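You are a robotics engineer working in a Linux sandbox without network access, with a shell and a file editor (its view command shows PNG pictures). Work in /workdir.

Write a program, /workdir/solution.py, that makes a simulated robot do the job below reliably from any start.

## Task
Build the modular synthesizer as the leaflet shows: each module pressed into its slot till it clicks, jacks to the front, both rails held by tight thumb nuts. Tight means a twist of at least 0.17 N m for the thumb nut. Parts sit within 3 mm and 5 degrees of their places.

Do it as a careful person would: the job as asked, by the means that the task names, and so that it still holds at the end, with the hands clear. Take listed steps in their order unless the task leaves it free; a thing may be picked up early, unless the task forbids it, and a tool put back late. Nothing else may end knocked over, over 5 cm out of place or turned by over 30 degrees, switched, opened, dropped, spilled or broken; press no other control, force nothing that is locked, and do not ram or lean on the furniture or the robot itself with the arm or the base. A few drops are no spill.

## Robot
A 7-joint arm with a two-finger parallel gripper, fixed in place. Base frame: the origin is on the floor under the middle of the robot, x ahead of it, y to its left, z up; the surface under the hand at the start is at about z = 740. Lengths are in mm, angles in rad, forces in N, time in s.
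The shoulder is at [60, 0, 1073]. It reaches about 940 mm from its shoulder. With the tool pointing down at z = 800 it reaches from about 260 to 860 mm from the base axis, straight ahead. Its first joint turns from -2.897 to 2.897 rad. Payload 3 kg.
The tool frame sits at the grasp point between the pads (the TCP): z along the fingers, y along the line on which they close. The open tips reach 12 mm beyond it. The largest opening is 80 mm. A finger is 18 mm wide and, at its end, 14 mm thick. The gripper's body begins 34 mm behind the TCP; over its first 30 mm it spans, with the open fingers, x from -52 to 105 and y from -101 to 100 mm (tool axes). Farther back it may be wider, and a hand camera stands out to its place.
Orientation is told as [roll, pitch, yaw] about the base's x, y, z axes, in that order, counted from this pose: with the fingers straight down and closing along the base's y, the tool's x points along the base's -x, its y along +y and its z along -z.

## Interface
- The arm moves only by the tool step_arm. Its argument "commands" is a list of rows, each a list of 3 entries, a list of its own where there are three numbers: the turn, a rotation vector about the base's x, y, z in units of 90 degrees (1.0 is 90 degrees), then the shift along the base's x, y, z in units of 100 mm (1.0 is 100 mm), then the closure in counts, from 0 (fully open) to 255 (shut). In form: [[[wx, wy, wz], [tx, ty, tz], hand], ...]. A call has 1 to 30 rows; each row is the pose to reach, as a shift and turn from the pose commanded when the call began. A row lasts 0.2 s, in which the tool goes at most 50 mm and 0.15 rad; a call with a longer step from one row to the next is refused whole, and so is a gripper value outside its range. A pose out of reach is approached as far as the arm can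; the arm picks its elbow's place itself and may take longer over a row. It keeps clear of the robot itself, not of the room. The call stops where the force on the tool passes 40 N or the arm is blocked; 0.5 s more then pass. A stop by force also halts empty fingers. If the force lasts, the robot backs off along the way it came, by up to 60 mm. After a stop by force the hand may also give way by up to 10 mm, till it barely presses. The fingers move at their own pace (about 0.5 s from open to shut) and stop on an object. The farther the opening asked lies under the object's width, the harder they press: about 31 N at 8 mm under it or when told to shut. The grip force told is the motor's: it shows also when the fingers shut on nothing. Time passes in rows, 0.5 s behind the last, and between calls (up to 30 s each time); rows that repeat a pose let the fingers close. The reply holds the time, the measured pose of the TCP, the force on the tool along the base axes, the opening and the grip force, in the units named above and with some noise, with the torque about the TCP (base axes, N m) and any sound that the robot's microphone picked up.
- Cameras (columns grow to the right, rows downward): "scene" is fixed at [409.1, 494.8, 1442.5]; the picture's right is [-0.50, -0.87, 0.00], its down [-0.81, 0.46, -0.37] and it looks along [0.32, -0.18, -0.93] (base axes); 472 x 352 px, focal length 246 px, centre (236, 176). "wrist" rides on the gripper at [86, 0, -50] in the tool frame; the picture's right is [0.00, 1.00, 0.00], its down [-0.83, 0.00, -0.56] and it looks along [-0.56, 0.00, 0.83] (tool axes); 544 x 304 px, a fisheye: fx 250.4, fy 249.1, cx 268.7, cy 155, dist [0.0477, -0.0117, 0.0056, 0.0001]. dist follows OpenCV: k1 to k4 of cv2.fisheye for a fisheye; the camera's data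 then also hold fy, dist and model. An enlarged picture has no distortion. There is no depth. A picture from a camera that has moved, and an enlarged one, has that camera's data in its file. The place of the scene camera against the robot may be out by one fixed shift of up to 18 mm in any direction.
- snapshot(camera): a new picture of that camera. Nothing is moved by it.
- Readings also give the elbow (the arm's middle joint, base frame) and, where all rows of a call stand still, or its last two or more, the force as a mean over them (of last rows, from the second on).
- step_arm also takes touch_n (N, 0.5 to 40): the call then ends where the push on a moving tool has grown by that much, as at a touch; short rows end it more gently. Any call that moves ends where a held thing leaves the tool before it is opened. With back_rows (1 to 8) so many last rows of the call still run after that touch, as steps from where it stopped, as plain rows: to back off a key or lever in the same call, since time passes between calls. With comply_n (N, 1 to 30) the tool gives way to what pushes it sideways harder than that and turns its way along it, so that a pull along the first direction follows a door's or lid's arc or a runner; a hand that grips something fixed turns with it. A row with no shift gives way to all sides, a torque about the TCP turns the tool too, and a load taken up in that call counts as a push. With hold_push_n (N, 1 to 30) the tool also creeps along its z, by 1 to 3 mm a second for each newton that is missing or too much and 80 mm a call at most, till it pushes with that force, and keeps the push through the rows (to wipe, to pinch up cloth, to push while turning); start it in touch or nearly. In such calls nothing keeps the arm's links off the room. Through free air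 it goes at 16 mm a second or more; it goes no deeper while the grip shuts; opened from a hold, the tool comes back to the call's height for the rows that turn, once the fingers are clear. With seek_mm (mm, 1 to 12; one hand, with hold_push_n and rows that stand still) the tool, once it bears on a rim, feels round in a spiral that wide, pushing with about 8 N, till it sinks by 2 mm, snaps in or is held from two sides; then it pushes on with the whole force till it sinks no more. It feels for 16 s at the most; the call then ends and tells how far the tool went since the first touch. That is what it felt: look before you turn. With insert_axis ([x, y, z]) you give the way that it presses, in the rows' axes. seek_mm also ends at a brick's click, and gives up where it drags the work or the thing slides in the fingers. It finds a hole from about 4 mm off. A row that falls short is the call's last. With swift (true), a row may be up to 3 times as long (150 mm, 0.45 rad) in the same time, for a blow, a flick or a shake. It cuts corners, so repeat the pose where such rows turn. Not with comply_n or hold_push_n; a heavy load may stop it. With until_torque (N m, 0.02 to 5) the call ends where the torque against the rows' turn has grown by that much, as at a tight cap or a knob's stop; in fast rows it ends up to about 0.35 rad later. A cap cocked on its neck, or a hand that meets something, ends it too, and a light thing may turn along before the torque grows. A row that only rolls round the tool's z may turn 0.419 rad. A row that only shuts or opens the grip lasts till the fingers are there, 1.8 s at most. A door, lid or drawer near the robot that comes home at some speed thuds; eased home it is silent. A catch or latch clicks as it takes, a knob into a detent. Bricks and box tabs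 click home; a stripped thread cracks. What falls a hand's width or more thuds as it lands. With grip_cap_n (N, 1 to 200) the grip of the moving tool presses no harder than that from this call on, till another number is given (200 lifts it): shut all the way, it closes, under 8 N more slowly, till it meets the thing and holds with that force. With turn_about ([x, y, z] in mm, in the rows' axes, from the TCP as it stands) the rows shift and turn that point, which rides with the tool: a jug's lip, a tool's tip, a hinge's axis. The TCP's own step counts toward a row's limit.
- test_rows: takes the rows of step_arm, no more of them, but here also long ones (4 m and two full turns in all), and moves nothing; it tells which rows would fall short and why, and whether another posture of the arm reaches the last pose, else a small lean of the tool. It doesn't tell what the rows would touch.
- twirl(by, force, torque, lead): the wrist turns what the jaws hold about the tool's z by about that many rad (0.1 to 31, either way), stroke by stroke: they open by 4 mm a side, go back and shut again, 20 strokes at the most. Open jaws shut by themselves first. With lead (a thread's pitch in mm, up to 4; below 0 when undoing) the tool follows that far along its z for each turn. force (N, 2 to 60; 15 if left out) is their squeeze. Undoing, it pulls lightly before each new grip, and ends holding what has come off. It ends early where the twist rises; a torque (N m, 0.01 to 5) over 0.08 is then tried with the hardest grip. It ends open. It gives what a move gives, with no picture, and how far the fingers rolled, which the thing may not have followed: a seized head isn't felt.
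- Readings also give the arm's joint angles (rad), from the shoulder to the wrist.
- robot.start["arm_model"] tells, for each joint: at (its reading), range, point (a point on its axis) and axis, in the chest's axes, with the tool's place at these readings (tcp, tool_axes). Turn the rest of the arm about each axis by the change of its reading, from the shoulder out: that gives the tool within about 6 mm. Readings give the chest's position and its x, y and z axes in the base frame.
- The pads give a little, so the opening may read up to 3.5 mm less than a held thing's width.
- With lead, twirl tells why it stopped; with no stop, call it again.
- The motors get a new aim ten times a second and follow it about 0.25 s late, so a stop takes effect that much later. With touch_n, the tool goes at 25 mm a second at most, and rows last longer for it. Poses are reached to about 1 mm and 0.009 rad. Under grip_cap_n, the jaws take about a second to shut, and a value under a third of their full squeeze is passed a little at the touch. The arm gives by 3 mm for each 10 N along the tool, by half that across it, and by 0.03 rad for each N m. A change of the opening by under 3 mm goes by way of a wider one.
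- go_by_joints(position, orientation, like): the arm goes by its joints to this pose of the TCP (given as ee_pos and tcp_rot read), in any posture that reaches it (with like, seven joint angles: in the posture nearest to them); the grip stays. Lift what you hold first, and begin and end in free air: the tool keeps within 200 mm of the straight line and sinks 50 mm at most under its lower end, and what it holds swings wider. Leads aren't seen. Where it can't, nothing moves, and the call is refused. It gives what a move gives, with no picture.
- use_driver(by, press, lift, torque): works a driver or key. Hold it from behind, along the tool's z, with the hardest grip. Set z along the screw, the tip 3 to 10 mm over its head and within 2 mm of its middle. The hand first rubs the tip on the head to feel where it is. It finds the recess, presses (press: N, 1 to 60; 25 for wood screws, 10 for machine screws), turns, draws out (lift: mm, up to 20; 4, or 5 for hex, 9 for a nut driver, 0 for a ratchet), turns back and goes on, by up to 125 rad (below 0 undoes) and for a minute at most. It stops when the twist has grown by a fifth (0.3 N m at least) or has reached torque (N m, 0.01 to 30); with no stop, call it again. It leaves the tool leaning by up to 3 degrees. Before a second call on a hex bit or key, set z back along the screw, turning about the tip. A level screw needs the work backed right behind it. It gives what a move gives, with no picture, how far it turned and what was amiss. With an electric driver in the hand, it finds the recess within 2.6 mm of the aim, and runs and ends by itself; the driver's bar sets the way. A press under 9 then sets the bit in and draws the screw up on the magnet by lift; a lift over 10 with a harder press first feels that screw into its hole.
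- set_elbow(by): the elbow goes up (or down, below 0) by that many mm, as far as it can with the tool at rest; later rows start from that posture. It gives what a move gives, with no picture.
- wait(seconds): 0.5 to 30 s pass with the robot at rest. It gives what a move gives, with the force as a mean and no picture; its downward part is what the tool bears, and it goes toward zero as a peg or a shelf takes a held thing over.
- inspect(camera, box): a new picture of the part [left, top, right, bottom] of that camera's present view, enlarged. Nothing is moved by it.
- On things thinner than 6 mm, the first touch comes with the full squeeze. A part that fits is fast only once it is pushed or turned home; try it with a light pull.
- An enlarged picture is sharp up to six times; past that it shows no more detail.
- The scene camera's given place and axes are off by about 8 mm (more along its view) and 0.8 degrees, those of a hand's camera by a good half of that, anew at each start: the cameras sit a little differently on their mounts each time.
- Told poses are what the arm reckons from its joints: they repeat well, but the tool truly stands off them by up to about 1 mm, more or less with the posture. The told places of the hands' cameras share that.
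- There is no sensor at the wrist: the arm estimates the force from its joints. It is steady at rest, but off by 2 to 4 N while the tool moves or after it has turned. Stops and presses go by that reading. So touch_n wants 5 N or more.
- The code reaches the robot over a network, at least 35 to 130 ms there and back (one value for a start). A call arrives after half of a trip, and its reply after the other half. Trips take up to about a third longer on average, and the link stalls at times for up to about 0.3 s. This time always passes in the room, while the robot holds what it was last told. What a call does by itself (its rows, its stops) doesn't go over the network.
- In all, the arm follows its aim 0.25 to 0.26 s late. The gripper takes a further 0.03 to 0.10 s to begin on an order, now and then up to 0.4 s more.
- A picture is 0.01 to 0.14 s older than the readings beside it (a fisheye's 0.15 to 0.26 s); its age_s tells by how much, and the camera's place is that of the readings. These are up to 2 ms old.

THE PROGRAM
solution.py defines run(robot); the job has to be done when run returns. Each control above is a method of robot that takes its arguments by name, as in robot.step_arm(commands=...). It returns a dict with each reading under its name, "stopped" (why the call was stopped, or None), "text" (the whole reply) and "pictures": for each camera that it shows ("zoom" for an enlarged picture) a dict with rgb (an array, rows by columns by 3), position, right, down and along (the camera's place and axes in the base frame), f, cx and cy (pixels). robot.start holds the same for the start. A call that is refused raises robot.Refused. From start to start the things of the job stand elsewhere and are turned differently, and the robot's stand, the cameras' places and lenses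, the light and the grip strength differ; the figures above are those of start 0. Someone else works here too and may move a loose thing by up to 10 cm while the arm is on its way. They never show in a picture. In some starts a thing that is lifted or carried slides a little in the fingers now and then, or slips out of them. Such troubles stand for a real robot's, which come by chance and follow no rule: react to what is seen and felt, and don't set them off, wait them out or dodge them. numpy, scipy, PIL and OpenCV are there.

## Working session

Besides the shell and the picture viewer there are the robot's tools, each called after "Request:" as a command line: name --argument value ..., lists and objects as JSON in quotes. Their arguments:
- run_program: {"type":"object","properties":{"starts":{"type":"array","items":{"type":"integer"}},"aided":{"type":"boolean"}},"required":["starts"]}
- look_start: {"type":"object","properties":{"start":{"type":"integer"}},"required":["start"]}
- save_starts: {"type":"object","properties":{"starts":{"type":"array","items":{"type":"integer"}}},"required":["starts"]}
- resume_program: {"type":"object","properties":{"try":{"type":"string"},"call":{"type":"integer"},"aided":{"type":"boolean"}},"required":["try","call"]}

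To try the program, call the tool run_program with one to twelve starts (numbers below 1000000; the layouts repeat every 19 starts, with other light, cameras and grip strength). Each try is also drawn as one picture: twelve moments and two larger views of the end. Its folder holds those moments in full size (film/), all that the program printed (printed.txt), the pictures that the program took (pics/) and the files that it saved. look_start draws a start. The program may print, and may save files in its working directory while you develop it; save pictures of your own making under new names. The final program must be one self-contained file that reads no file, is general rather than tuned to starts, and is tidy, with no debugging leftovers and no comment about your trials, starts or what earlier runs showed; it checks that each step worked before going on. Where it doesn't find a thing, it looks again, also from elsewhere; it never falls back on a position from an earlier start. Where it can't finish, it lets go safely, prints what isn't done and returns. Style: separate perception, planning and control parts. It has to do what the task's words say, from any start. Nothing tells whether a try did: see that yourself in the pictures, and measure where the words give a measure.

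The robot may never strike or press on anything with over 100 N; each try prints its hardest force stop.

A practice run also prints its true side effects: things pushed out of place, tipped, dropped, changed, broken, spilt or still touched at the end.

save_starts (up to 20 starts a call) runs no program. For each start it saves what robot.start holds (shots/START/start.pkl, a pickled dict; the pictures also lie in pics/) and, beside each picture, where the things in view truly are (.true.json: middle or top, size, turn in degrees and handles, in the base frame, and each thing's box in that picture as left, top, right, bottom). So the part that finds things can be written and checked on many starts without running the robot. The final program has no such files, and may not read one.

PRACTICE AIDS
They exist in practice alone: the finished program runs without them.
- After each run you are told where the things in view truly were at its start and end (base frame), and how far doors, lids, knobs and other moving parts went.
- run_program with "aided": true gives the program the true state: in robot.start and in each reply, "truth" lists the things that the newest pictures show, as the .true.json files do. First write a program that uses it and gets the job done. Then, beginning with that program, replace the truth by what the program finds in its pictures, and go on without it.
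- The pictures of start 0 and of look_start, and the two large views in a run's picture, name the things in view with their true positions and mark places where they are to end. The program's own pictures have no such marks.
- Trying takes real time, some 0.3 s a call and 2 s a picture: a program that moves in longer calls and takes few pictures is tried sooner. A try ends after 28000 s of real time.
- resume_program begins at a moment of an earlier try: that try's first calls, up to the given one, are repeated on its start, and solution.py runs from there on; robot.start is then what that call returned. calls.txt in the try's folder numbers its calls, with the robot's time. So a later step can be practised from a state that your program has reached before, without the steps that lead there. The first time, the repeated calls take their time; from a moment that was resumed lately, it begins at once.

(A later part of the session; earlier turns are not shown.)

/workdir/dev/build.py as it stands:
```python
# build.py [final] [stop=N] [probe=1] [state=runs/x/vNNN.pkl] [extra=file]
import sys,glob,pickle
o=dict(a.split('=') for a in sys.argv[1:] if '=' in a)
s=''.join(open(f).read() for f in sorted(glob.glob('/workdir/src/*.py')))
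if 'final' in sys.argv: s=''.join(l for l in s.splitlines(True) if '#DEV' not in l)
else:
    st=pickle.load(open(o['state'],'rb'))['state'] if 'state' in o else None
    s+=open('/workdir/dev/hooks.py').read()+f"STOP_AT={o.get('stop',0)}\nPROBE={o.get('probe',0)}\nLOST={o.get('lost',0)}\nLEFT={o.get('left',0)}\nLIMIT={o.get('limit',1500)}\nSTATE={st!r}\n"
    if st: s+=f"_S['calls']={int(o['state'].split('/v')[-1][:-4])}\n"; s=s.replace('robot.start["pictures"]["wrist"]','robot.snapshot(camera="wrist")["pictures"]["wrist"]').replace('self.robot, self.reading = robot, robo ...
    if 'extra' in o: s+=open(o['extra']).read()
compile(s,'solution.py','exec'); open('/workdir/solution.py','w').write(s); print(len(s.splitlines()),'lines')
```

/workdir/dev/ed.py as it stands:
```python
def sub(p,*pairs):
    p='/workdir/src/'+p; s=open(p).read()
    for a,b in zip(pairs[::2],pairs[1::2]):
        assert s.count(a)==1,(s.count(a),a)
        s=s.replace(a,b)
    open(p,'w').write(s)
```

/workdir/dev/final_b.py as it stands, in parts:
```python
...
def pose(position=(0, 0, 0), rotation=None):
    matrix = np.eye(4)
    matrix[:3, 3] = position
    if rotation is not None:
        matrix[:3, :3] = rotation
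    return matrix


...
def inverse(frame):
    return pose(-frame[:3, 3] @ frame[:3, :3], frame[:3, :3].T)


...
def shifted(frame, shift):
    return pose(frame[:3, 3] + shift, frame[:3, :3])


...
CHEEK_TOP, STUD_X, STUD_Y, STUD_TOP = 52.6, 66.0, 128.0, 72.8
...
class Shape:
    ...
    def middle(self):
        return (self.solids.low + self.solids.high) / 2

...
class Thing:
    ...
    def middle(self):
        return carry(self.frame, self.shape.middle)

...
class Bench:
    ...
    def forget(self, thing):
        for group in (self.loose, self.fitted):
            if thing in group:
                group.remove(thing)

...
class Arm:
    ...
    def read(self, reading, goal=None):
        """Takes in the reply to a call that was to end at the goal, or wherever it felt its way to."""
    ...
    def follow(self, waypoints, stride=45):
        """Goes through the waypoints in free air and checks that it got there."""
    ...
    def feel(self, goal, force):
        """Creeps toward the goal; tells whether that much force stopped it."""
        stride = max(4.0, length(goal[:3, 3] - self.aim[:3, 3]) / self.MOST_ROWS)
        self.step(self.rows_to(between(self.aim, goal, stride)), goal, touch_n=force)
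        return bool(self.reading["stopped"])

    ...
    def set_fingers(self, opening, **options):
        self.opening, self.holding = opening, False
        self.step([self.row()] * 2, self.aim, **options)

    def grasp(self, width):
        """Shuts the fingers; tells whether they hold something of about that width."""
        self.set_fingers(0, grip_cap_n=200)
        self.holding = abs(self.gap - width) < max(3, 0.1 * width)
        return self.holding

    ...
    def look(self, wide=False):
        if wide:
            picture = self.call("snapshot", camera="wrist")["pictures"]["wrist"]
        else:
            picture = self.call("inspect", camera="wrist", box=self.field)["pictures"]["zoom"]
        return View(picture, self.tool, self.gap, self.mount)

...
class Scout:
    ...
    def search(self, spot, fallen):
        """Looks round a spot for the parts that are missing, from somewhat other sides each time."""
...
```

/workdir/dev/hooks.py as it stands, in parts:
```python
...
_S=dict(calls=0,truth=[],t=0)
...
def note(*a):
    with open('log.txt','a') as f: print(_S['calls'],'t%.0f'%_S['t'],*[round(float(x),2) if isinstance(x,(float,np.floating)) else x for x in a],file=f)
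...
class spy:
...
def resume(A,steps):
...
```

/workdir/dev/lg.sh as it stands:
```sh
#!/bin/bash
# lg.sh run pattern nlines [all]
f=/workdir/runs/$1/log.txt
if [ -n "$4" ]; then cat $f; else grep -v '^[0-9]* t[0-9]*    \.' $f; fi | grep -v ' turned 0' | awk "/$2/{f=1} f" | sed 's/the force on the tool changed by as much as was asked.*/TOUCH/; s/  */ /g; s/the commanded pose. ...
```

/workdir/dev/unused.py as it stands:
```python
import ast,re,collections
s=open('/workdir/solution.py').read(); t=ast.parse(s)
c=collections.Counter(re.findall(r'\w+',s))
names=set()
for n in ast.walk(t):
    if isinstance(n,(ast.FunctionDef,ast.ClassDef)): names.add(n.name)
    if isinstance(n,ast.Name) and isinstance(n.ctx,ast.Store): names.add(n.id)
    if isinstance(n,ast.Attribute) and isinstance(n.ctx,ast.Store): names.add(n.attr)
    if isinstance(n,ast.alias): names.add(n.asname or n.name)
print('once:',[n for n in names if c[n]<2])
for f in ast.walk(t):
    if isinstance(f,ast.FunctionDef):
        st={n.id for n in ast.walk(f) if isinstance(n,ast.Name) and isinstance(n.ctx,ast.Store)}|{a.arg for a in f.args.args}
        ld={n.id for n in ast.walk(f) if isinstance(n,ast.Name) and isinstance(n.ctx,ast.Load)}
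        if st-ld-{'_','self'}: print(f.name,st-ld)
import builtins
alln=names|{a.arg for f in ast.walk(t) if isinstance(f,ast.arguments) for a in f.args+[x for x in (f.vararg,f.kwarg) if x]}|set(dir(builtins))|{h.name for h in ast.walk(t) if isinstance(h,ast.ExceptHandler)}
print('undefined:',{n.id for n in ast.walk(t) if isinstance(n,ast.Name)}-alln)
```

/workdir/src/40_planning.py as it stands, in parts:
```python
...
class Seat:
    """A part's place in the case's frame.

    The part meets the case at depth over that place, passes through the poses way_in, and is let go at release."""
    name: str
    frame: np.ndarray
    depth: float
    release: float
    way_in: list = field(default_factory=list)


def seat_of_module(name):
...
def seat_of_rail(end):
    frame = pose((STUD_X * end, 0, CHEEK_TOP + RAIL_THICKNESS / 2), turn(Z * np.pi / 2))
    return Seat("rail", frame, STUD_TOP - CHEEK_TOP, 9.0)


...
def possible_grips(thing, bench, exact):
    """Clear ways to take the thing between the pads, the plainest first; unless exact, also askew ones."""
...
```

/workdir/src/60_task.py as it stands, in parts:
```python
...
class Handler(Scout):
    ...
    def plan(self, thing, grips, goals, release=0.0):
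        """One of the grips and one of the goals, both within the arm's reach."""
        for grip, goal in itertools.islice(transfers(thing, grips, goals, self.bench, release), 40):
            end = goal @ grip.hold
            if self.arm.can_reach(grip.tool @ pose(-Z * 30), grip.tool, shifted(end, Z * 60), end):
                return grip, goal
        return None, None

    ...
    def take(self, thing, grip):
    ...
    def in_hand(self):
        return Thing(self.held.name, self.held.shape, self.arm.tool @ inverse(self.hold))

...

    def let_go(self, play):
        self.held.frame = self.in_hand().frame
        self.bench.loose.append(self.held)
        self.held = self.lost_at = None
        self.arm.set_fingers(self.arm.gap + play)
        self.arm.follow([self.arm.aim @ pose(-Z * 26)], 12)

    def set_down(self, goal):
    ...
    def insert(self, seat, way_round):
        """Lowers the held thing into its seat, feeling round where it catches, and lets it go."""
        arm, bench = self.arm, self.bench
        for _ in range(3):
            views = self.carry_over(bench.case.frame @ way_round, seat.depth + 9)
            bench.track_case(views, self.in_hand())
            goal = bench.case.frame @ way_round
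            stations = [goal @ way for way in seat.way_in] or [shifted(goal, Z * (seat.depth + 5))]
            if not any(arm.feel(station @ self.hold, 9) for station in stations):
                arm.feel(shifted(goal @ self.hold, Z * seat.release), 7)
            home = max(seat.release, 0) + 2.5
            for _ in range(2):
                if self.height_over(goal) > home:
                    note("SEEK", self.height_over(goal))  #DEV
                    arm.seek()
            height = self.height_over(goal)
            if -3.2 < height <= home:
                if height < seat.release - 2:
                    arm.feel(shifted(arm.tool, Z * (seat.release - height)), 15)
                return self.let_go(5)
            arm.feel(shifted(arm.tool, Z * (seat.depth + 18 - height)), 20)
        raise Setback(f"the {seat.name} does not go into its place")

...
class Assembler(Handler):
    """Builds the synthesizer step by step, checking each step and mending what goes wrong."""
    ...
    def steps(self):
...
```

```bash
cd /workdir && grep -h "pressed\|survey\|pads" runs/044_start117/log.txt; W=170 dev/lg.sh 044_start117 '===== back rail' 70 all
```

```text
21 t19 pads 0.73 [0.5 0.6 0.7]
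21 t19 pads 0.73 [0.5 0.6 0.7]
21 t19 survey [ 2.2   5.39 -0.14  0.31 -0.08  0.43] [633.08 259.07 754.38   0.     0.    -0.11] 0.63
45 t61 pressed oscillator -0.1 True
74 t96 pressed noise 0.2 True
103 t131 pressed filter 0.46 True
132 t166 pressed envelope 0.19 True
161 t201 pressed delay -0.03 True
190 t234 pressed output 0.01 True
214 t268 pressed rail 10.57 True
257 t336 pressed rail 10.58 True
310 t419 pressed rail 10.1 True
356 t500 pressed rail -0.91 True
387 t543 pressed rail -0.76 True
195 t238 ===== back rail
197 t240 . [567.6, 260.8, 988.3] [-0.005, 0.297, -0.005] F [0.8, -1.3, 2.5] Tz -0.17 g 79.9 0.1
198 t240 confirm rail [507.14 259.42 766.18] [-0.73 0.41 0.11 0. 0. 0.03] 0.91 | err [ 1.14 -0.58 0.18] yaw -90.0 tilt 0
198 t240 case [633.32 259.18 754.53] [ 0.24 0.11 0.15 -0. -0. -0.03] 0.73 | err [ 1.32 -0.82 0.93] yaw -90.0 tilt 0
199 t240 take rail [506.78 259.42 775.67 1.57 -0. -0.04] 30.0 0.01
200 t242 . [567.7, 260.6, 988.2] [-0.005, 0.297, -0.005] F [-0.23, -1.08, 2.25] Tz -0.2 g 29.5 0.0
201 t246 . [505.7, 259.9, 805.8] [-0.042, 0.001, 1.567] F [1.1, -1.4, -4.6] Tz -0.19 g 29.5 0.1
202 t246 still [-1.79 -0.3 0.04 -0.2 -0.03 -0.03] 0.74
203 t248 . [507.2, 259.8, 775.0] [-0.042, 0.001, 1.565] F [-1.3, 1.4, -1.1] Tz -0.03 g 29.5 0.1
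204 t249 . [507.1, 259.9, 775.0] [-0.042, 0.001, 1.565] F [-1.04, 0.6, -0.29] Tz -0.15 g 15.5 39.2
205 t250 . [506.8, 259.6, 785.2] [-0.042, 0.001, 1.565] F [-1.1, 0.8, 0.0] Tz 0.05 g 15.5 38.7
206 t254 . [699.3, 259.4, 848.6] [-0.042, 0.003, 1.565] F [0.2, 1.2, -0.8] Tz 0.04 g 15.5 38.8
207 t254 . [699.6, 259.4, 845.2] [-0.042, 0.003, 1.565] F [0.5, 0.2, 0.4] Tz -0.08 g 15.5 39.2
208 t256 . [699.6, 259.4, 830.3] [-0.042, -0.005, 1.566] F [-1.2, -2.5, 2.0] Tz 0.11 g 15.5 39.1
209 t258 . [699.5, 259.4, 830.3] [-0.042, -0.005, 1.567] F [0.15, -0.94, -1.02] Tz 0.12 g 20.5 0.2
210 t259 . [698.0, 259.5, 854.6] [-0.038, 0.002, 1.566] F [0.4, -1.7, -2.3] Tz 0.13 g 20.5 0.1
211 t263 . [699.7, 259.4, 847.8] [0.004, 0.002, 0.002] F [0.8, 0.0, 3.8] Tz 0.26 g 20.5 0.0
212 t264 . [699.8, 259.4, 848.8] [0.004, 0.002, 0.002] F [0.86, -0.53, 3.3] Tz 0.09 g 0.0 27.9
213 t266 . [700.1, 259.5, 839.2] [0.004, 0.002, 0.002] F [-0.9, -0.4, 0.0] Tz 0.15 g 0.0 27.7 stopped in row 4: TOUCH
214 t268 . [700.1, 259.5, 839.2] [0.004, 0.002, 0.002] F [-1.8, 0.2, 0.7] Tz 0.12 g 0.0 27.3
214 t268 pressed rail 10.57 True
215 t269 . [699.5, 259.7, 858.1] [0.004, 0.0, 0.002] F [-2.1, -0.9, -0.4] Tz 0.01 g 0.0 27.0
215 t269 SETBACK the rail has not gone down its studs
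216 t270 . [699.5, 259.7, 858.1] [0.004, 0.002, 0.002] F [-2.25, -0.87, -0.26] Tz 0.05 g 6.1 0.1
217 t272 . [699.8, 259.6, 924.3] [0.004, 0.0, 0.002] F [-0.2, 0.0, 0.3] Tz 0.17 g 6.1 0.0
217 t272 ===== back rail
218 t273 . [699.8, 259.6, 924.3] [0.004, 0.0, 0.002] F [-0.48, -0.45, 0.1] Tz 0.11 g 79.9 0.0
220 t275 . [705.4, 260.6, 987.2] [0.0, 0.248, 0.0] F [-1.9, 0.0, 0.2] Tz -0.01 g 79.9 0.0
225 t279 . [692.3, 245.2, 986.7] [0.0, 0.147, 1.201] F [-1.0, 0.8, -4.0] Tz 0.01 g 79.9 0.0
228 t282 . [642.5, 260.9, 980.0] [0.0, -0.047, 0.002] F [-0.3, -0.7, 1.2] Tz 0.17 g 79.9 0.2
231 t285 . [693.3, 273.6, 986.3] [-0.004, 0.154, -1.101] F [-2.1, -1.1, 3.9] Tz 0.1 g 79.9 0.0
232 t285 found rail [700.68 259.28 821.04] 0.07 0.56 True
234 t302 . [715.6, 260.5, 1042.9] [0.002, 0.298, -0.008] F [-1.9, 0.4, 1.6] Tz 0.19 g 79.9 0.1
237 t305 . [663.7, 223.6, 1037.5] [0.0, -0.003, 0.791] F [-0.3, 0.0, -3.4] Tz -0.02 g 79.9 0.1
240 t308 . [666.3, 298.1, 1037.2] [0.0, -0.004, -0.812] F [-3.9, -2.0, 3.8] Tz 0.2 g 79.9 0.0
241 t308 confirm rail [701.15 258.71 821.39] [ 0.48 -0.57 0.35 0.27 -0. 0.02] 0.62 | err [ 1.15 -1.29 0.39] yaw -90.0 tilt 4
241 t308 case [633.58 259.13 754.62] [ 0.5 0.05 0.24 -0. -0. -0.05] 0.68 | err [ 1.58 -0.87 1.02] yaw -90.0 tilt 0
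242 t308 take rail [701.15 258. 830.87 1.56 0.08 -0. ] 30.0 0.01
243 t312 . [666.3, 298.1, 1037.2] [0.0, -0.004, -0.81] F [-4.12, -1.89, 4.15] Tz 0.14 g 30.6 0.0
244 t316 . [701.1, 255.4, 860.4] [0.002, -0.073, 1.566] F [-2.0, 0.6, -4.7] Tz 0.18 g 30.6 0.0
245 t316 still [-2.41 -0.18 0.44 -0.37 -0.06 0.24] 0.78
246 t318 . [701.5, 258.0, 831.1] [0.002, -0.073, 1.564] F [-0.4, -0.9, 1.4] Tz -0.17 g 30.6 0.0
247 t320 . [701.5, 258.0, 831.1] [0.002, -0.073, 1.564] F [-0.4, -1.02, 1.3] Tz -0.17 g 15.5 39.3
248 t321 . [700.9, 257.7, 840.6] [0.002, -0.073, 1.564] F [1.1, 0.2, -1.4] Tz -0.15 g 15.5 39.3
249 t323 . [700.2, 259.4, 850.5] [-0.001, 0.0, 1.569] F [-0.5, 0.5, -1.7] Tz 0.04 g 15.5 39.2
250 t323 . [700.3, 259.6, 846.2] [-0.002, 0.0, 1.567] F [1.5, 0.1, -1.0] Tz 0.0 g 15.5 38.9
251 t325 . [700.5, 258.9, 831.7] [-0.002, -0.008, 1.566] F [1.2, -0.3, 2.4] Tz 0.11 g 15.5 38.8
252 t326 . [699.7, 259.4, 829.7] [0.0, 0.0, 1.565] F [1.26, 0.52, 0.11] Tz 0.03 g 20.5 0.0
253 t327 . [699.9, 259.0, 855.7] [0.002, 0.0, 1.565] F [-1.4, 1.4, -2.0] Tz -0.02 g 20.5 0.1
254 t331 . [700.4, 258.8, 848.8] [0.003, 0.002, -0.005] F [-1.5, 0.9, 6.5] Tz -0.12 g 20.5 0.1
255 t332 . [700.4, 258.7, 848.8] [0.003, 0.002, -0.003] F [-1.18, -0.22, 6.67] Tz -0.08 g 0.0 27.1
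256 t334 . [700.1, 258.4, 839.3] [0.005, 0.002, -0.003] F [0.6, 0.2, -1.2] Tz 0.15 g 0.0 27.8 stopped in row 5: TOUCH
257 t336 . [700.2, 258.5, 839.3] [0.003, 0.002, -0.003] F [1.3, 1.9, -1.0] Tz 0.13 g 0.0 27.1
257 t336 pressed rail 10.58 True
258 t337 . [699.9, 258.9, 858.7] [0.003, 0.002, -0.003] F [-0.3, 0.8, -2.0] Tz 0.16 g 0.0 27.0
258 t337 SETBACK the rail has not gone down its studs
259 t338 . [699.8, 259.0, 858.7] [0.003, 0.002, -0.003] F [0.61, 1.28, -1.99] Tz 0.13 g 6.1 0.0
260 t340 . [700.2, 259.3, 924.4] [0.003, 0.002, -0.003] F [1.2, 0.0, -0.6] Tz 0.15 g 6.1 0.1
260 t340 ===== back rail
261 t342 . [700.3, 259.2, 924.3] [0.003, 0.002, -0.003] F [1.29, 0.19, -0.42] Tz 0.15 g 79.6 0.0
263 t344 . [597.2, 223.3, 1006.9] [0.0, -0.001, 0.798] F [0.1, 1.6, -4.4] Tz 0.17 g 79.6 0.1
266 t347 . [637.4, 260.5, 1013.2] [-0.003, 0.251, -0.002] F [-0.1, -0.9, -2.1] Tz 0.07 g 79.6 0.1
269 t350 . [599.5, 297.8, 1007.0] [0.004, 0.0, -0.803] F [1.8, -0.2, 1.5] Tz 0.16 g 79.6 0.0
270 t350 located [633.36 258.99 754.71] [ 0.28 -0.09 0.33 -0. -0. -0.04] 0.65
272 t355 . [705.0, 260.1, 986.7] [0.0, 0.249, 0.003] F [1.4, 0.5, -0.7] Tz 0.09 g 79.6 0.1
275 t357 . [704.3, 262.4, 986.9] [0.0, 0.248, 0.4] F [-0.7, -0.4, -1.9] Tz 0.2 g 79.6 0.1
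278 t360 . [698.9, 243.8, 986.5] [0.0, 0.152, 1.602] F [2.1, 0.9, -6.9] Tz -0.03 g 79.6 0.1
281 t364 . [646.5, 238.1, 979.3] [-0.003, -0.051, 0.398] F [0.9, 0.9, -3.1] Tz 0.14 g 79.6 0.1
284 t367 . [689.3, 270.4, 986.9] [0.0, 0.148, -0.7] F [1.3, -0.5, 0.0] Tz 0.2 g 79.6 0.1
285 t367 found rail [700.74 259.89 821.7 ] 0.07 0.59 True
```

```bash
cd /workdir && cat > /tmp/b.py <<'E'
import glob,re,numpy as np
np.set_printoptions(suppress=True,precision=1,linewidth=200)
for R in sorted(glob.glob('runs/02[458]*')+glob.glob('runs/038*')+glob.glob('runs/044*')):
    step='';E=[];S=[];st=[]
    for l in open(R+'/log.txt'):
        if '=====' in l: step=l.split('=====')[1].strip()
        if re.search(r't\d+ case ',l) and 'err' in l and 'rail' in step: E.append(np.array(l.split('err [')[1].split(']')[0].split(),float))
        if ' still ' in l and 'rail' in step: st.append(float(l.split('[')[1].split()[0]))
        m=re.search(r'since the first touch: (\[.*?\])',l)
        if m: S.append((step,m[1]))
    print(R[5:],np.mean(E,0) if E else '',st[:2],S)
E
python3 /tmp/b.py
```

```text
024_start100  [0.99, 0.36] [('front rail', '[-0.9, -0.5, -17.4]'), ('front left nut', '[-1.9, -0.3, -5.5]'), ('front right nut', '[-1.4, 0.2, -4.9]')]
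024_start101  [1.54, 1.28] [('filter module', '[-0.2, -0.1, -0.7]'), ('front left nut', '[-0.7, 0.2, 0.2]'), ('back right nut', '[-4.9, -0.2, -5.9]'), ('front right nut', '[8.4, -2.7, -17.6]'), ('front right nut', '[6.5, -3.3, -12.1]')]
024_start102  [0.58, 0.33] [('delay module', '[0.1, -0.3, -0.8]'), ('back left nut', '[-1.9, 0.4, 0.0]'), ('front right nut', '[-0.2, 0.0, -0.8]')]
024_start103  [0.57, 0.11] [('back right nut', '[-0.8, 0.1, -4.2]'), ('front right nut', '[-0.5, 0.3, -4.5]')]
024_start104  [0.56, 0.71] [('back left nut', '[-1.0, -0.6, -4.4]'), ('front left nut', '[-1.5, -0.2, -4.4]')]
024_start97  [0.91, 0.46] []
024_start98  [-0.72, -0.56] [('delay module', '[2.5, 0.3, -5.5]'), ('delay module', '[3.9, 0.3, -7.3]'), ('output module', '[-0.5, 0.0, -39.4]')]
024_start99  [-1.1, -1.24] [('back left nut', '[-1.0, -0.5, -4.2]'), ('front left nut', '[-1.2, -0.1, -4.6]')]
025_start105 [ 0.1  0.7 -0.3] [0.91, -0.28] [('front left nut', '[-1.2, -0.1, -5.0]')]
025_start106 [ 0.3  0.6 -0.2] [1.36, 0.63] [('front right nut', '[-0.9, -0.1, -4.7]')]
025_start107 [ 0.5  0.4 -0.3] [-0.26, -0.25] [('filter module', '[-6.4, -0.2, -15.7]'), ('filter module', '[-4.5, -2.1, 0.0]'), ('output module', '[0.1, 0.1, -39.3]'), ('front left nut', '[-0.5, -0.3, -4.2]')]
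025_start108 [0.2 1.2 0.5] [-0.97, -1.21] [('front left nut', '[-0.7, -0.4, -0.6]'), ('front right nut', '[-1.1, -0.3, -4.4]')]
025_start109 [ 0.2  0.3 -0.4] [0.17, 0.11] [('front left nut', '[-1.0, -0.3, -4.9]'), ('front right nut', '[-1.2, -0.4, -4.8]')]
025_start110 [ 0.8 -0.7  0.5] [-0.6, -0.56] [('delay module', '[8.3, 0.2, -10.0]'), ('delay module', '[2.0, 0.6, -6.9]'), ('delay module', '[5.8, 0.0, -9.2]'), ('delay module', '[3.8, 0.5, -5.0]'), ('delay module', '[0.3, -0.2, -0.7]'), ('front left nut', '[-1.9, -0.7, -4.7]'), ('front right nut', '[-1.0, -0.3, -4.7]')]
025_start97 [-0.3  0.3  0.1] [1.32, 1.1] [('noise module', '[2.2, 0.1, -6.5]'), ('noise module', '[4.7, 0.3, -8.5]'), ('noise module', '[1.7, -1.6, -0.4]'), ('noise module', '[3.0, 2.0, -1.2]'), ('noise module', '[2.1, -2.0, -0.2]'), ('noise module', '[8.4, 0.7, -2.6]'), ('noise module', '[0.0, -0.4, -39.1]'), ('front left nut', '[-1.8, -0.2, -5.0]')]
025_start98 [-0.2  0.2 -0.6] [-0.36, -0.82] [('delay module', '[-1.0, -0.5, -38.4]'), ('front left nut', '[-1.0, -0.1, -4.8]'), ('front right nut', '[-0.6, -0.3, -4.8]')]
028_start111 [-0.   1.2 -0.2] [1.35, 0.76] [('back left nut', '[-1.4, 0.6, -0.4]')]
038_start1001 [ 0.7  0.3 -0.2] [-0.51, -0.91] [('back left nut', '[-0.7, -0.2, -4.5]'), ('front left nut', '[-1.3, 0.0, -4.8]')]
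038_start1002 [ 0.1 -1.2  0.2] [-0.65, -0.65] [('output module', '[-0.7, 1.1, -0.9]')]
038_start1003 [ 1.1  0.2 -0.8] [0.52, 1.03] []
038_start1004 [-0.2  1.2 -0.9] [1.61, 0.27] [('front left nut', '[-0.6, -0.3, -5.0]'), ('front right nut', '[-0.7, -0.1, -3.9]')]
044_start117 [ 1.5 -0.9  1.1] [-1.79, -2.41] [('back rail', '[-1.5, -0.3, -10.5]')]
```

```bash
cd /workdir && cat > /tmp/e.py <<'E'
exec(open('/workdir/dev/ed.py').read())
sub('40_planning.py',
'''    The part meets the case at depth over that place, passes through the poses way_in, and is let go at release."""
''','''    The part meets the case at depth over that place, passes through the poses way_in, and is let go at release.
    The open fingers then move to both sides by jog, so that an end left on top of a stud drops over it."""
''',
'''    way_in: list = field(default_factory=list)
''','''    way_in: list = field(default_factory=list)
    jog: float = 0.0
''',
'STUD_TOP - CHEEK_TOP, 9.0)','STUD_TOP - CHEEK_TOP, 9.0, jog=5.0)')
sub('60_task.py',
'''    def let_go(self, play):
        self.held.frame = self.in_hand().frame
        self.bench.loose.append(self.held)
        self.held = self.lost_at = None
        self.arm.set_fingers(self.arm.gap + play)
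        self.arm.follow([self.arm.aim @ pose(-Z * 26)], 12)
''','''    def let_go(self, play, jog=0.0):
        arm = self.arm
        self.held.frame = self.in_hand().frame
        self.bench.loose.append(self.held)
        self.held = self.lost_at = None
        arm.set_fingers(arm.gap + play)
        if jog:
            arm.follow([arm.aim @ pose(Y * jog * side) for side in (1, -1, 0)], 2)
        arm.follow([arm.aim @ pose(-Z * 26)], 12)
''','self.let_go(5)','self.let_go(5, seat.jog)')
E
python3 /tmp/e.py; cat > dev/x_rail2.py <<'E'

def run(robot):
    robot=spy(robot); A=Assembler(robot); resume(A,list(A.steps())); b=A.bench; arm=A.arm
    def tr():
        arm.look(wide=True); x=max([t for t in _S['truth'] if t['name'].startswith('clamp')],key=lambda t:t['centre'][0]); return x
    rail=max([t for t in b.loose if t.name=='rail'],key=lambda t:t.middle[0])
    for ex,ey in ((0,0),(0,0),(1,0),(2,0),(-3.5,0),(-4.5,0),(-1.5,2.5),(-1.5,-1.5),(0,2.5),(0,-1.5),(-3.5,2.5),(-3.5,-1.5),(-1.5,4),(-1.5,-3)):
        seat=seat_of_rail(1); home=b.case.frame@seat.frame; place=shifted(home,(ex,ey,0))
        grip,goal=A.plan(rail,possible_grips(rail,b,True),[place],9) if rail.middle[2]<790 else (None,None)
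        if grip: A.take(rail,grip); way=inverse(place)@goal; hold=A.hold
        else:
            x=tr(); now=shifted(home,(-1,0.5,0))@way; arm.set_fingers(24); h2=hold@pose(-Z*3.5); arm.follow([shifted(now@h2,Z*20)]); arm.feel(now@h2,9); arm.grasp(16); A.hold=inverse(now)@arm.aim; arm.follow([shifted(arm.aim,Z*35)],5); A.held=rail; b.forget(rail)
        note('=====',ex,ey); n=_S['calls']
        try: A.insert(seat,inverse(b.case.frame)@place@way)
        except Setback as e: print(e); break
        x=tr(); print(ex,ey,x['centre'],x['tilt'],_S['calls']-n,arm.sounds); arm.sounds.clear()
        if x['tilt']:
            arm.follow([shifted(shifted(home,(-1.5,0.5,0))@way@hold,Z*9)],5)
            arm.grasp(16); arm.follow([shifted(arm.aim,Y*s) for s in (2,-2,0)],2); arm.set_fingers(21); arm.follow([shifted(arm.aim,Z*26)]); x=tr(); print('   after',x['centre'],x['tilt'])
            if x['tilt']: break
E
python3 dev/build.py state=runs/044_start117/v198.pkl extra=dev/x_rail2.py
```

```text
1992 lines
```

Request:
resume_program --try "044_start117" --call 198 --aided true

```text
start 117: the program crashed; ended at 313 s after 51 calls; force stops 1, the hardest at 40 N; side effects: mc rail0 is still touched; picture: runs/045_start117/film.png
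truly, at the start (base frame, mm): clamp rail middle [506.0, 260.0, 766.0], turned -90.0 degrees; clamp rail middle [458.0, 260.0, 766.0], turned -90.0 degrees; oscillator module middle [580.0, -5.0, 786.0], turned -90.0 degrees; noise module middle [580.0, 590.0, 786.0], turned -90.0 degrees; filter module middle [580.0, 525.0, 786.0], turned -90.0 degrees; envelope module middle [580.0, 460.0, 786.0], turned -90.0 degrees; delay module middle [580.0, -70.0, 786.0], turned -90.0 degrees; output module middle [580.0, 60.0, 786.0], turned -90.0 degrees; thumb nut middle [690.0, 538.0, 760.0], turned 158.0 degrees; thumb nut middle [695.0, 460.0, 760.0], turned -90.0 degrees; thumb nut middle [695.0, 60.0, 760.0], turned -90.0 degrees; thumb nut middle [685.0, 7.0, 760.0], turned 126.0 degrees; grey kit board middle [580.0, 260.0, 753.0], turned -90.0 degrees; module case middle [632.0, 260.0, 790.0], turned -90.0 degrees
truly, at the end (base frame, mm): clamp rail middle [698.0, 259.0, 810.0], turned -90.0 degrees; clamp rail middle [458.0, 260.0, 766.0], turned -90.0 degrees; oscillator module middle [633.0, 358.0, 794.0], turned -90.0 degrees; noise module middle [633.0, 319.0, 794.0], turned -90.0 degrees; filter module middle [633.0, 280.0, 794.0], turned -90.0 degrees; envelope module middle [633.0, 241.0, 794.0], turned -90.0 degrees; delay module middle [633.0, 202.0, 794.0], turned -90.0 degrees; output module middle [633.0, 163.0, 794.0], turned -90.0 degrees; thumb nut middle [690.0, 538.0, 760.0], turned 158.0 degrees; thumb nut middle [695.0, 460.0, 760.0], turned -90.0 degrees; module case middle [633.0, 260.0, 790.0], turned -90.0 degrees; grey kit board middle [580.0, 260.0, 753.0], turned -90.0 degrees; synthesizer leaflet middle [857.0, 357.0, 873.0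], turned -91.0 degrees
0 0 [698.0, 261.0, 811.0] 0 9 set()
0 0 [698.0, 259.0, 811.0] 0 9 set()
1 0 [700.0, 259.0, 811.0] 0 7 set()
Traceback (most recent call last):
  File "solution.py", line 1984, in run
    x=tr(); now=shifted(home,(-1,0.5,0))@way; arm.set_fingers(24); h2=hold@pose(-Z*3.5); arm.follow([shifted(now@h2,Z*20)]); arm.feel(now@h2,9); arm.grasp(16); A.hold=inverse(now)@arm.aim; arm.follow([shifted(arm.aim,Z*35)],5); A.held=rail; b.forget(rail)
                                                                                                                                                 ~~~~~~~~~^^^^
  File "solution.py", line 1423, in grasp
    self.set_fingers(0, grip_cap_n=200)
    ~~~~~~~~~~~~~~~~^^^^^^^^^^^^^^^^^^^
  File "solution.py", line 1419, in set_fingers
    self.step([self.row()] * 2, self.aim, **options)
    ~~~~~~~~~^^^^^^^^^^^^^^^^^^^^^^^^^^^^^^^^^^^^^^^
  File "solution.py", line 1381, in step
    raise Setback(f"the arm was {self.reading['stopped']}")
<run_path>.Setback: the arm was stopped in row 1: the force on the tool passed its limit at 40 N (the readings are from after the stop); the commanded pose is now the measured one
```

```bash
cd /workdir && python3 dev/build.py final && wc -l solution.py && awk 'length>120' solution.py | wc -l && python3 dev/unused.py; cat src/60_task.py
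```

```text
1891 lines
1891 solution.py
0
once: []
undefined: set()


# ======================================================================== the job

class Scout:
    """Moves the hand about the bench and finds things with its camera."""

    def __init__(self, robot):
        self.arm, self.bench = Arm(robot), Bench()
        self.laid_out, self.lost_at, self.swings = [], None, itertools.cycle((0, 0.4, -0.3))

    def go(self, goal, load=None):
        waypoints = route(self.arm.aim, goal, self.arm.gap, self.bench.things(), load)
        if waypoints is None:
            raise Setback("there is no clear way for the hand")
        self.arm.follow(waypoints, 45 if load is None else 25)

    def look_from(self, tools):
        """A picture from the first of the poses that is clear and in reach, as a list of one or none."""
        arm = self.arm
        for tool in tools:
            if suits_arm(tool) and hand_is_clear(tool, arm.gap, self.bench.things(), 12) and arm.can_reach(tool):
                self.go(tool)
                return [arm.look()]
        return []

    def look_at(self, target, distance, angles):
        """Pictures of the target at these yaws and pitches, or as near to them as the arm gets."""
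        if self.arm.opening < WIDEST_GAP:
            self.go(shifted(self.arm.aim, Z * max(0, self.bench.floor + 110 - self.arm.aim[2, 3])))
            self.arm.set_fingers(WIDEST_GAP)
        views = []
        for yaw, pitch in angles:
            views += self.look_from(lookout(self.arm.camera, target, distance + back, yaw, pitch - ease)
                                    for ease in (0, 0.15, 0.3, 0.5) for back in (0, 40, 80))
        return views

    def survey(self):
        """Finds the case, calibrates the camera on the scene and takes stock of the parts."""
        arm, bench = self.arm, self.bench
        arm.set_fingers(WIDEST_GAP)
        for x, y in itertools.product((540, 400, 660), (80, -220, 380)):
            arm.follow([hand_pose((x, y, TABLE_HEIGHT + 320), lean=(0, 0.2))])
            case = find_case(arm.look(wide=True))
            if case and case.match > GOOD_MATCH:
                break
        else:
            raise Setback("the case is not to be seen")
        views = []
        for position, yaw, pitch in SURVEY_POSES:
            views += self.look_from(case.frame @ pose(position - X * back, hand_rotation(yaw, pitch - back / 300))
                                    for back in (0, 25, 50, 90))
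        mount, points = calibrate(views)
        if mount is None:
            raise Setback("too little is in view to calibrate the camera")
        arm.mount = mount
        case = refit(case, views, (), UPRIGHT, 10)
        case.frame, case.match = fit(CASE, case.frame, views, (), UPRIGHT, (8, 4, 2, 1))
        note("survey", diff(mount, np.eye(4)), diff(case.frame, np.eye(4)), case.match)  #DEV
        if case.match < GOOD_MATCH:
            raise Setback("the case is not where it seemed to be")
        bench.case, bench.case_home, bench.leaflet = case, case.frame, find_leaflet(points, case)
        for view in (views[1], views[-1], views[0]):
            bench.take_stock([view], also=KIT)
        self.laid_out = list(bench.loose)

    def inspect_case(self):
        """Looks at the case from three sides and finds its place anew; gives those pictures."""
        case = self.bench.case
        views = self.look_at(case.middle, 300, [(heading(case.frame) + yaw, pitch) for yaw, pitch in CASE_ANGLES])
        if not views or not self.bench.locate_case(views):
            raise Setback("the case is not where it was")
        return views

    def confirm(self, thing):
        """Looks closely at a loose thing, from several sides if it has strayed; tells whether it is there."""
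        bench, flat = self.bench, thing in self.laid_out and tilt(thing.frame) < 0.01
        if thing.shape is RAIL:
            yaw = wrap(heading(thing.frame) + np.pi / 2, np.pi)
            angles = [(yaw, 0.3), (yaw + 0.8, 0), (yaw - 0.8, 0)]
            views = self.look_at(thing.middle + 45 * X * flat, 300, angles[:1] if flat else angles)
        else:
            angles = [(0, 0.1), (0.9, 0), (-0.9, 0), (0, 0.5)]
            views = self.look_at(thing.middle, 185, angles[:1] if flat else angles)
        if not any(bench.in_sight(thing, view) for view in views):
            views += self.look_at(thing.middle, 220, [(0, 0.6), (1.5, 0.2), (-1.3, 0.2)])
        seen = views and recognise(thing, views, bench.things(thing), bench.rest_heights(thing))
        if not seen:
            return False
        thing.frame, thing.match = seen.frame, seen.match
        bench.take_stock(views)
        if thing.shape is RAIL:
            bench.track_case(views)
        return thing in bench.loose

    def search(self, spot, fallen):
        """Looks round a spot for the parts that are missing, from somewhat other sides each time."""
        if self.bench.missing():
            swing = next(self.swings) if fallen else 0
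            angles = [(swing, 0.4), (1.2 + swing, 0.15), (swing, -0.05), (-1.1 + swing, 0.15)]
            views = self.look_at(np.r_[spot[:2], self.bench.floor + 20], 290, angles if fallen else angles[:1])
            if len(views) > fallen:
                self.bench.take_stock(views, fallen)

    def find(self, name, near):
        """A loose thing of that name, freshly seen; one that was lost comes first."""
        bench, lost_at = self.bench, self.lost_at
        bench.phantoms = []
        spots = search_spots(bench.case, near if lost_at is None else lost_at)
        while True:
            if self.lost_at is not None:
                near, self.lost_at = self.lost_at, None
                self.search(near, False)
                self.search(near, True)
            known = [thing for thing in bench.loose if thing.name == name]
            if known and len(bench.phantoms) < 8:
                thing = min(known, key=lambda t: length(t.middle - near) - 3 * t.middle[2])
                if self.confirm(thing):
                    return thing
                self.lose(thing)
                bench.phantoms.append(thing)
            elif spots:
                self.search(*spots.pop(0))
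            else:
                self.lost_at = lost_at
                raise Setback(f"no {name} is to be seen", tries=5)

    def lose(self, thing):
        self.bench.forget(thing)
        self.lost_at = thing.middle


class Handler(Scout):
    """Takes things up, carries them and leaves them in their seats."""

    def __init__(self, robot):
        super().__init__(robot)
        self.held = self.hold = None

    def plan(self, thing, grips, goals, release=0.0):
        """One of the grips and one of the goals, both within the arm's reach."""
        for grip, goal in itertools.islice(transfers(thing, grips, goals, self.bench, release), 40):
            end = goal @ grip.hold
            if self.arm.can_reach(grip.tool @ pose(-Z * 30), grip.tool, shifted(end, Z * 60), end):
                return grip, goal
        return None, None

    def plan_rest(self, thing, grips, shunned=()):
        """One of the grips and a free place that leave the thing as nearly upright as can be."""
        rolls = resting_rolls(thing)
        for roll, choice in zip(rolls, itertools.tee(grips, len(rolls))):
            grip, goal = self.plan(thing, choice, resting_places(thing, self.bench, roll, shunned))
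            if grip:
                return grip, goal
        return None, None

    def take(self, thing, grip):
        arm, bench = self.arm, self.bench
        note("take", thing.name, hand_numbers(grip.tool), grip.opening, grip.cost)  #DEV
        arm.set_fingers(grip.opening)
        self.go(grip.tool @ pose(-Z * 30))
        self.lose(thing)
        if not is_still_there(thing, arm.look(), bench.things()):
            raise Setback(f"the {thing.name} has been moved")
        arm.feel(grip.tool, 9)
        if not arm.is_at(grip.tool, 3):
            raise Setback(f"the fingers met something beside the {thing.name}")
        hold = inverse(thing.frame) @ arm.tool @ pose(-Y * (inverse(grip.tool) @ arm.tool)[1, 3])
        if not arm.grasp(grip.width):
            raise Setback(f"the {thing.name} does not sit right between the fingers")
        if arm.feel(shifted(arm.aim, Z * 10), 16):
            arm.set_fingers(grip.opening)
            raise Setback(f"the {thing.name} is stuck")
        self.held, self.hold = thing, pose(hold[:3, 3], grip.hold[:3, :3])

    def carry_over(self, goal, height):
        """Brings the held thing over the goal and sees how it sits in the fingers; gives that picture."""
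        self.go(shifted(goal @ self.hold, Z * height), carry(inverse(self.hold), self.held.shape.solids.skin(4)))
        if self.held.shape is RAIL:
            return []
        view = self.arm.look()
        seen = refit_in_hand(self.in_hand(), view)
        note("held", seen.name, diff(seen.frame, self.in_hand().frame), seen.match, error(seen))  #DEV
        if seen.match > POOR_MATCH:
            self.hold = inverse(seen.frame) @ view.tool
        return [view]

    def in_hand(self):
        return Thing(self.held.name, self.held.shape, self.arm.tool @ inverse(self.hold))

    def height_over(self, goal):
        return self.in_hand().frame[2, 3] - goal[2, 3]

    def let_go(self, play, jog=0.0):
        arm = self.arm
        self.held.frame = self.in_hand().frame
        self.bench.loose.append(self.held)
        self.held = self.lost_at = None
        arm.set_fingers(arm.gap + play)
        if jog:
            arm.follow([arm.aim @ pose(Y * jog * side) for side in (1, -1, 0)], 2)
        arm.follow([arm.aim @ pose(-Z * 26)], 12)

    def set_down(self, goal):
        thing = self.held
        self.carry_over(goal, 15)
        self.arm.feel(shifted(goal @ self.hold, -Z * 3), 6)
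        self.let_go(8)
        thing.frame = goal
        if abs(goal[2, 2]) < 0.99:
            self.lose(thing)

    def insert(self, seat, way_round):
        """Lowers the held thing into its seat, feeling round where it catches, and lets it go."""
        arm, bench = self.arm, self.bench
        for _ in range(3):
            views = self.carry_over(bench.case.frame @ way_round, seat.depth + 9)
            bench.track_case(views, self.in_hand())
            goal = bench.case.frame @ way_round
            stations = [goal @ way for way in seat.way_in] or [shifted(goal, Z * (seat.depth + 5))]
            if not any(arm.feel(station @ self.hold, 9) for station in stations):
                arm.feel(shifted(goal @ self.hold, Z * seat.release), 7)
            home = max(seat.release, 0) + 2.5
            for _ in range(2):
                if self.height_over(goal) > home:
                    note("SEEK", self.height_over(goal))  #DEV
                    arm.seek()
            height = self.height_over(goal)
            if -3.2 < height <= home:
                if height < seat.release - 2:
                    arm.feel(shifted(arm.tool, Z * (seat.release - height)), 15)
                return self.let_go(5, seat.jog)
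            arm.feel(shifted(arm.tool, Z * (seat.depth + 18 - height)), 20)
        raise Setback(f"the {seat.name} does not go into its place")

    def shift(self, thing, shunned):
        """Moves a loose thing to a handier place, away from the shunned things, if the hand can get at it."""
        grip, goal = self.plan_rest(thing, possible_grips(thing, self.bench, exact=False), shunned)
        if grip:
            self.take(thing, grip)
            self.set_down(goal)
        return bool(grip)

    def slide(self, rail):
        """Pushes a rail along itself so that its end sticks out of a tight spot, if the hand can get at it."""
        arm = self.arm
        for start, stop in itertools.islice(pushes(rail, self.bench), 20):
            if arm.can_reach(start @ pose(-Z * 30), start, stop):
                arm.set_fingers(0)
                self.go(start @ pose(-Z * 30))
                self.lose(rail)
                if not arm.feel(start, 9):
                    arm.feel(stop, 9)
                arm.follow([start @ pose(-Z * 30)], 8)
                return True
        return False

    def bring(self, seat):
        """Gets a loose thing into the seat; if it lies awkwardly, it or its neighbours are shifted first."""
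        bench, awkward = self.bench, []
        for _ in range(6):
            thing = self.find(seat.name, (bench.case.frame @ seat.frame)[:3, 3])
            place = bench.case.frame @ seat.frame
            if lies_at(thing, place):
                return thing
            grip, goal = self.plan(thing, possible_grips(thing, bench, exact=True), [place], seat.release)
            if grip:
                self.take(thing, grip)
                self.insert(seat, inverse(bench.case.frame) @ goal)
                return thing
            awkward.append(replace(thing))
            movable = itertools.chain([thing], filter(self.confirm, neighbours(thing, bench)))
            if not (any(self.shift(other, awkward) for other in movable) or thing.shape is RAIL and self.slide(thing)):
                self.lose(thing)
                break
        raise Setback(f"the hand cannot get at the {seat.name}", tries=3)

    def put_back(self):
        """Sets the held thing down on a free place, or else where it was taken."""
        grip, goal = self.plan_rest(self.held, [Grip(self.arm.aim, self.hold, self.arm.gap, self.arm.gap, 0)])
        self.set_down(goal if grip else self.held.frame)

    def withdraw(self):
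        """Sets down what is held and brings the empty hand up into free air."""
        arm = self.arm
        if self.held and arm.holding:
            with contextlib.suppress(Setback):
                self.put_back()
        if self.held:
            self.held, self.lost_at = None, arm.tool[:3, 3]
        with contextlib.suppress(Setback):
            if arm.holding:
                arm.feel(shifted(arm.aim, Z * (self.bench.floor - arm.aim[2, 3])), 7)
        with contextlib.suppress(Setback):
            if arm.opening == 0:
                arm.set_fingers(arm.gap + 6)
            out = arm.tool @ pose(-Z * 20)
            arm.follow([out, shifted(out, Z * max(0, self.bench.floor + 170 - out[2, 3]))], 20)


class Assembler(Handler):
    """Builds the synthesizer step by step, checking each step and mending what goes wrong."""

    TRIES_PER_STEP = 10

    def sits_right(self, thing, views):
        """Whether the pictures show the thing where it is taken to be."""
        seen = views and refit(thing, views, self.bench.things(thing), NEARBY)
        return bool(seen) and seen.match > POOR_MATCH and lies_at(seen, thing.frame)

    def count_as_fitted(self, thing, views):
        """Checks that the pictures show the thing in its seat."""
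        self.bench.forget(thing)
        if not self.sits_right(thing, views):
            self.lose(thing)
            raise Setback(f"the {thing.name} does not lie in its place")
        self.bench.fitted.append(thing)

    def press(self, thing):
        """Presses on top of a thing in its seat with shut fingers; tells whether it is felt to be all the way down."""
        arm, yaw = self.arm, heading(self.bench.case.frame)
        top = hand_pose(thing.frame[:3, 3] + Z * (thing.shape.solids.high[2] + SHUT_FINGERTIP), yaw)
        self.go(shifted(top, Z * 20))
        if arm.opening:
            arm.set_fingers(0)
        touched = arm.feel(shifted(top, -Z * 8), 6)
        arm.push(5 * touched)
        height = arm.tool[2, 3] - top[2, 3]
        note("pressed", thing.name, height, touched)  #DEV
        arm.follow([shifted(top, Z * 30)], 15)
        return touched and height < 2.5

    def press_again(self):
        """Presses all fitted modules home, as one was heard to pop out of its catch."""
        self.arm.sounds.clear()
        for thing in self.bench.fitted:
            if thing.name in MODULES:
                self.press(thing)
        if "pop" in self.arm.sounds:
            raise Setback("a module has come loose again")

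    def fit_module(self, name):
        seat = seat_of_module(name)
        self.arm.sounds -= CLICKS
        module = self.bring(seat)
        module.frame = self.bench.case.frame @ seat.frame
        if not self.press(module) or not self.arm.sounds & CLICKS:
            raise Setback(f"the {name} has not clicked home")
        views = self.look_at(module.middle, 180, [(heading(module.frame), 0)])
        self.count_as_fitted(module, views)
        self.bench.track_case(views)

    def fit_rail(self, end):
        seat = seat_of_rail(end)
        rail = self.bring(seat)
        rail.frame = self.bench.case.frame @ seat.frame
        if not self.press(rail):
            self.lose(rail)
            raise Setback("the rail has not gone down its studs")
        self.count_as_fitted(rail, self.inspect_case())

    def fit_nut(self, end, side):
        seat = seat_of_nut(end, side)
        stud = (self.bench.case.frame @ seat.frame)[:3, 3]
        nut = next((thing for thing in self.bench.fitted if length(thing.middle - stud) < NUT_WIDTH), None)
        if nut is None:
            nut = self.bring(seat)
            felt, nut.frame = nut.frame[:3, 3], self.bench.case.frame @ seat.frame
            self.count_as_fitted(nut, [self.arm.look()])
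            nut.frame = pose(felt, nut.frame[:3, :3])
        self.tighten(nut)

    def thread_left(self, nut):
        """How far the nut, seen from above, has yet to go down its stud."""
        view, others = self.arm.look(), self.bench.things(nut)
        fits = [fit(NUT, shifted(nut.frame, -Z * down), [view], others, NEARBY) for down in (0, 2, 4, 6)]
        frame, match = max(fits, key=lambda result: result[1])
        note("nut", frame[:3, 3] - nut.frame[:3, 3] + Z * THREAD_TRAVEL, match, error(Thing("nut", NUT, frame)))  #DEV
        if match < POOR_MATCH:
            self.lose(nut)
            raise Setback("the nut is not on its stud")
        return frame[2, 3] - nut.frame[2, 3] + THREAD_TRAVEL

    def tighten(self, nut):
        """Spins the nut down its stud in long strokes, then tries it with the torque."""
        arm, bench = self.arm, self.bench
        start, opening = nut.frame[:3, 3], NUT_WIDTH + 9
        lowest = start + Z * (FINGERTIP + 4 - THREAD_TRAVEL)
        low, high = turning_range(lowest, bench.things(nut))
        lead, above = THREAD_PITCH * (high - low) / (2 * np.pi), hand_pose(lowest + Z * 24, high)
        self.go(above)
        left = self.thread_left(nut)
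        for _ in range(3):
            arm.set_fingers(opening)
            height = np.clip(left - 2, 0, THREAD_TRAVEL - 2)
            arm.feel(hand_pose(lowest + Z * height, high), 9)
            if arm.tool[2, 3] > lowest[2] + height + 2.5:
                raise Setback("the fingers met something beside the nut")
            for number in range(int(np.ceil((np.clip(left + 1, 0, THREAD_TRAVEL) + 0.3) / lead))):
                arm.stroke(high - low, np.clip(height - number * lead, 0, lead))
            probe(arm, nut)  #DEV
            tight = arm.twist(TIGHT_TORQUE)
            arm.follow([shifted(arm.aim, Z * 24), above], 12)
            left = self.thread_left(nut)
            if tight and left < THREAD_TRAVEL / 2:
                nut.frame = shifted(nut.frame, -Z * THREAD_TRAVEL)
                return
        raise Setback("the nut does not get tight")

    def check_all(self):
        views = self.inspect_case()
        for thing in self.bench.fitted:
            if not self.sits_right(thing, views):
                raise Setback(f"the {thing.name} is not seen in its place")

    def steps(self):
        yield "finding the kit", self.survey
        for name in LEAFLET_ORDER:
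            yield f"{name} module", functools.partial(self.fit_module, name)
        ends, sides = {1: "back", -1: "front"}, {1: "left", -1: "right"}
        for end in ends:
            yield f"{ends[end]} rail", functools.partial(self.fit_rail, end)
        for side, end in itertools.product(sides, ends):
            yield f"{ends[end]} {sides[side]} nut", functools.partial(self.fit_nut, end, side)
        yield "final check", self.check_all

    def attempt(self, title, step):
        setbacks = []
        while sum(setback.tries for setback in setbacks) < self.TRIES_PER_STEP:
            note("=====", title)  #DEV
            try:
                if self.bench.case and len(setbacks) % 3 == 2:
                    self.inspect_case()
                step()
                return True
            except Setback as trouble:
                setbacks.append(trouble)
                print(f"{title}: {trouble}")
                note("SETBACK", trouble)  #DEV
                if self.bench.case:
                    self.withdraw()
        return False

    def complete(self, title, step):
        """Does a step and presses home the modules that came loose in it; tells whether both worked."""
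        return self.attempt(title, step) and ("pop" not in self.arm.sounds or self.attempt(title, self.press_again))


def run(robot):
    robot = spy(robot)  #DEV
    assembler = Assembler(robot)
    steps = list(assembler.steps())
    steps = resume(assembler, steps)  #DEV
    while steps and assembler.complete(*steps[0]):
        steps.pop(0)
        checkpoint(assembler, steps)  #DEV
    if assembler.bench.case:
        assembler.withdraw()
    print("Not done: " + ", ".join(title for title, _ in steps) if steps else "The synthesizer is built.")
```

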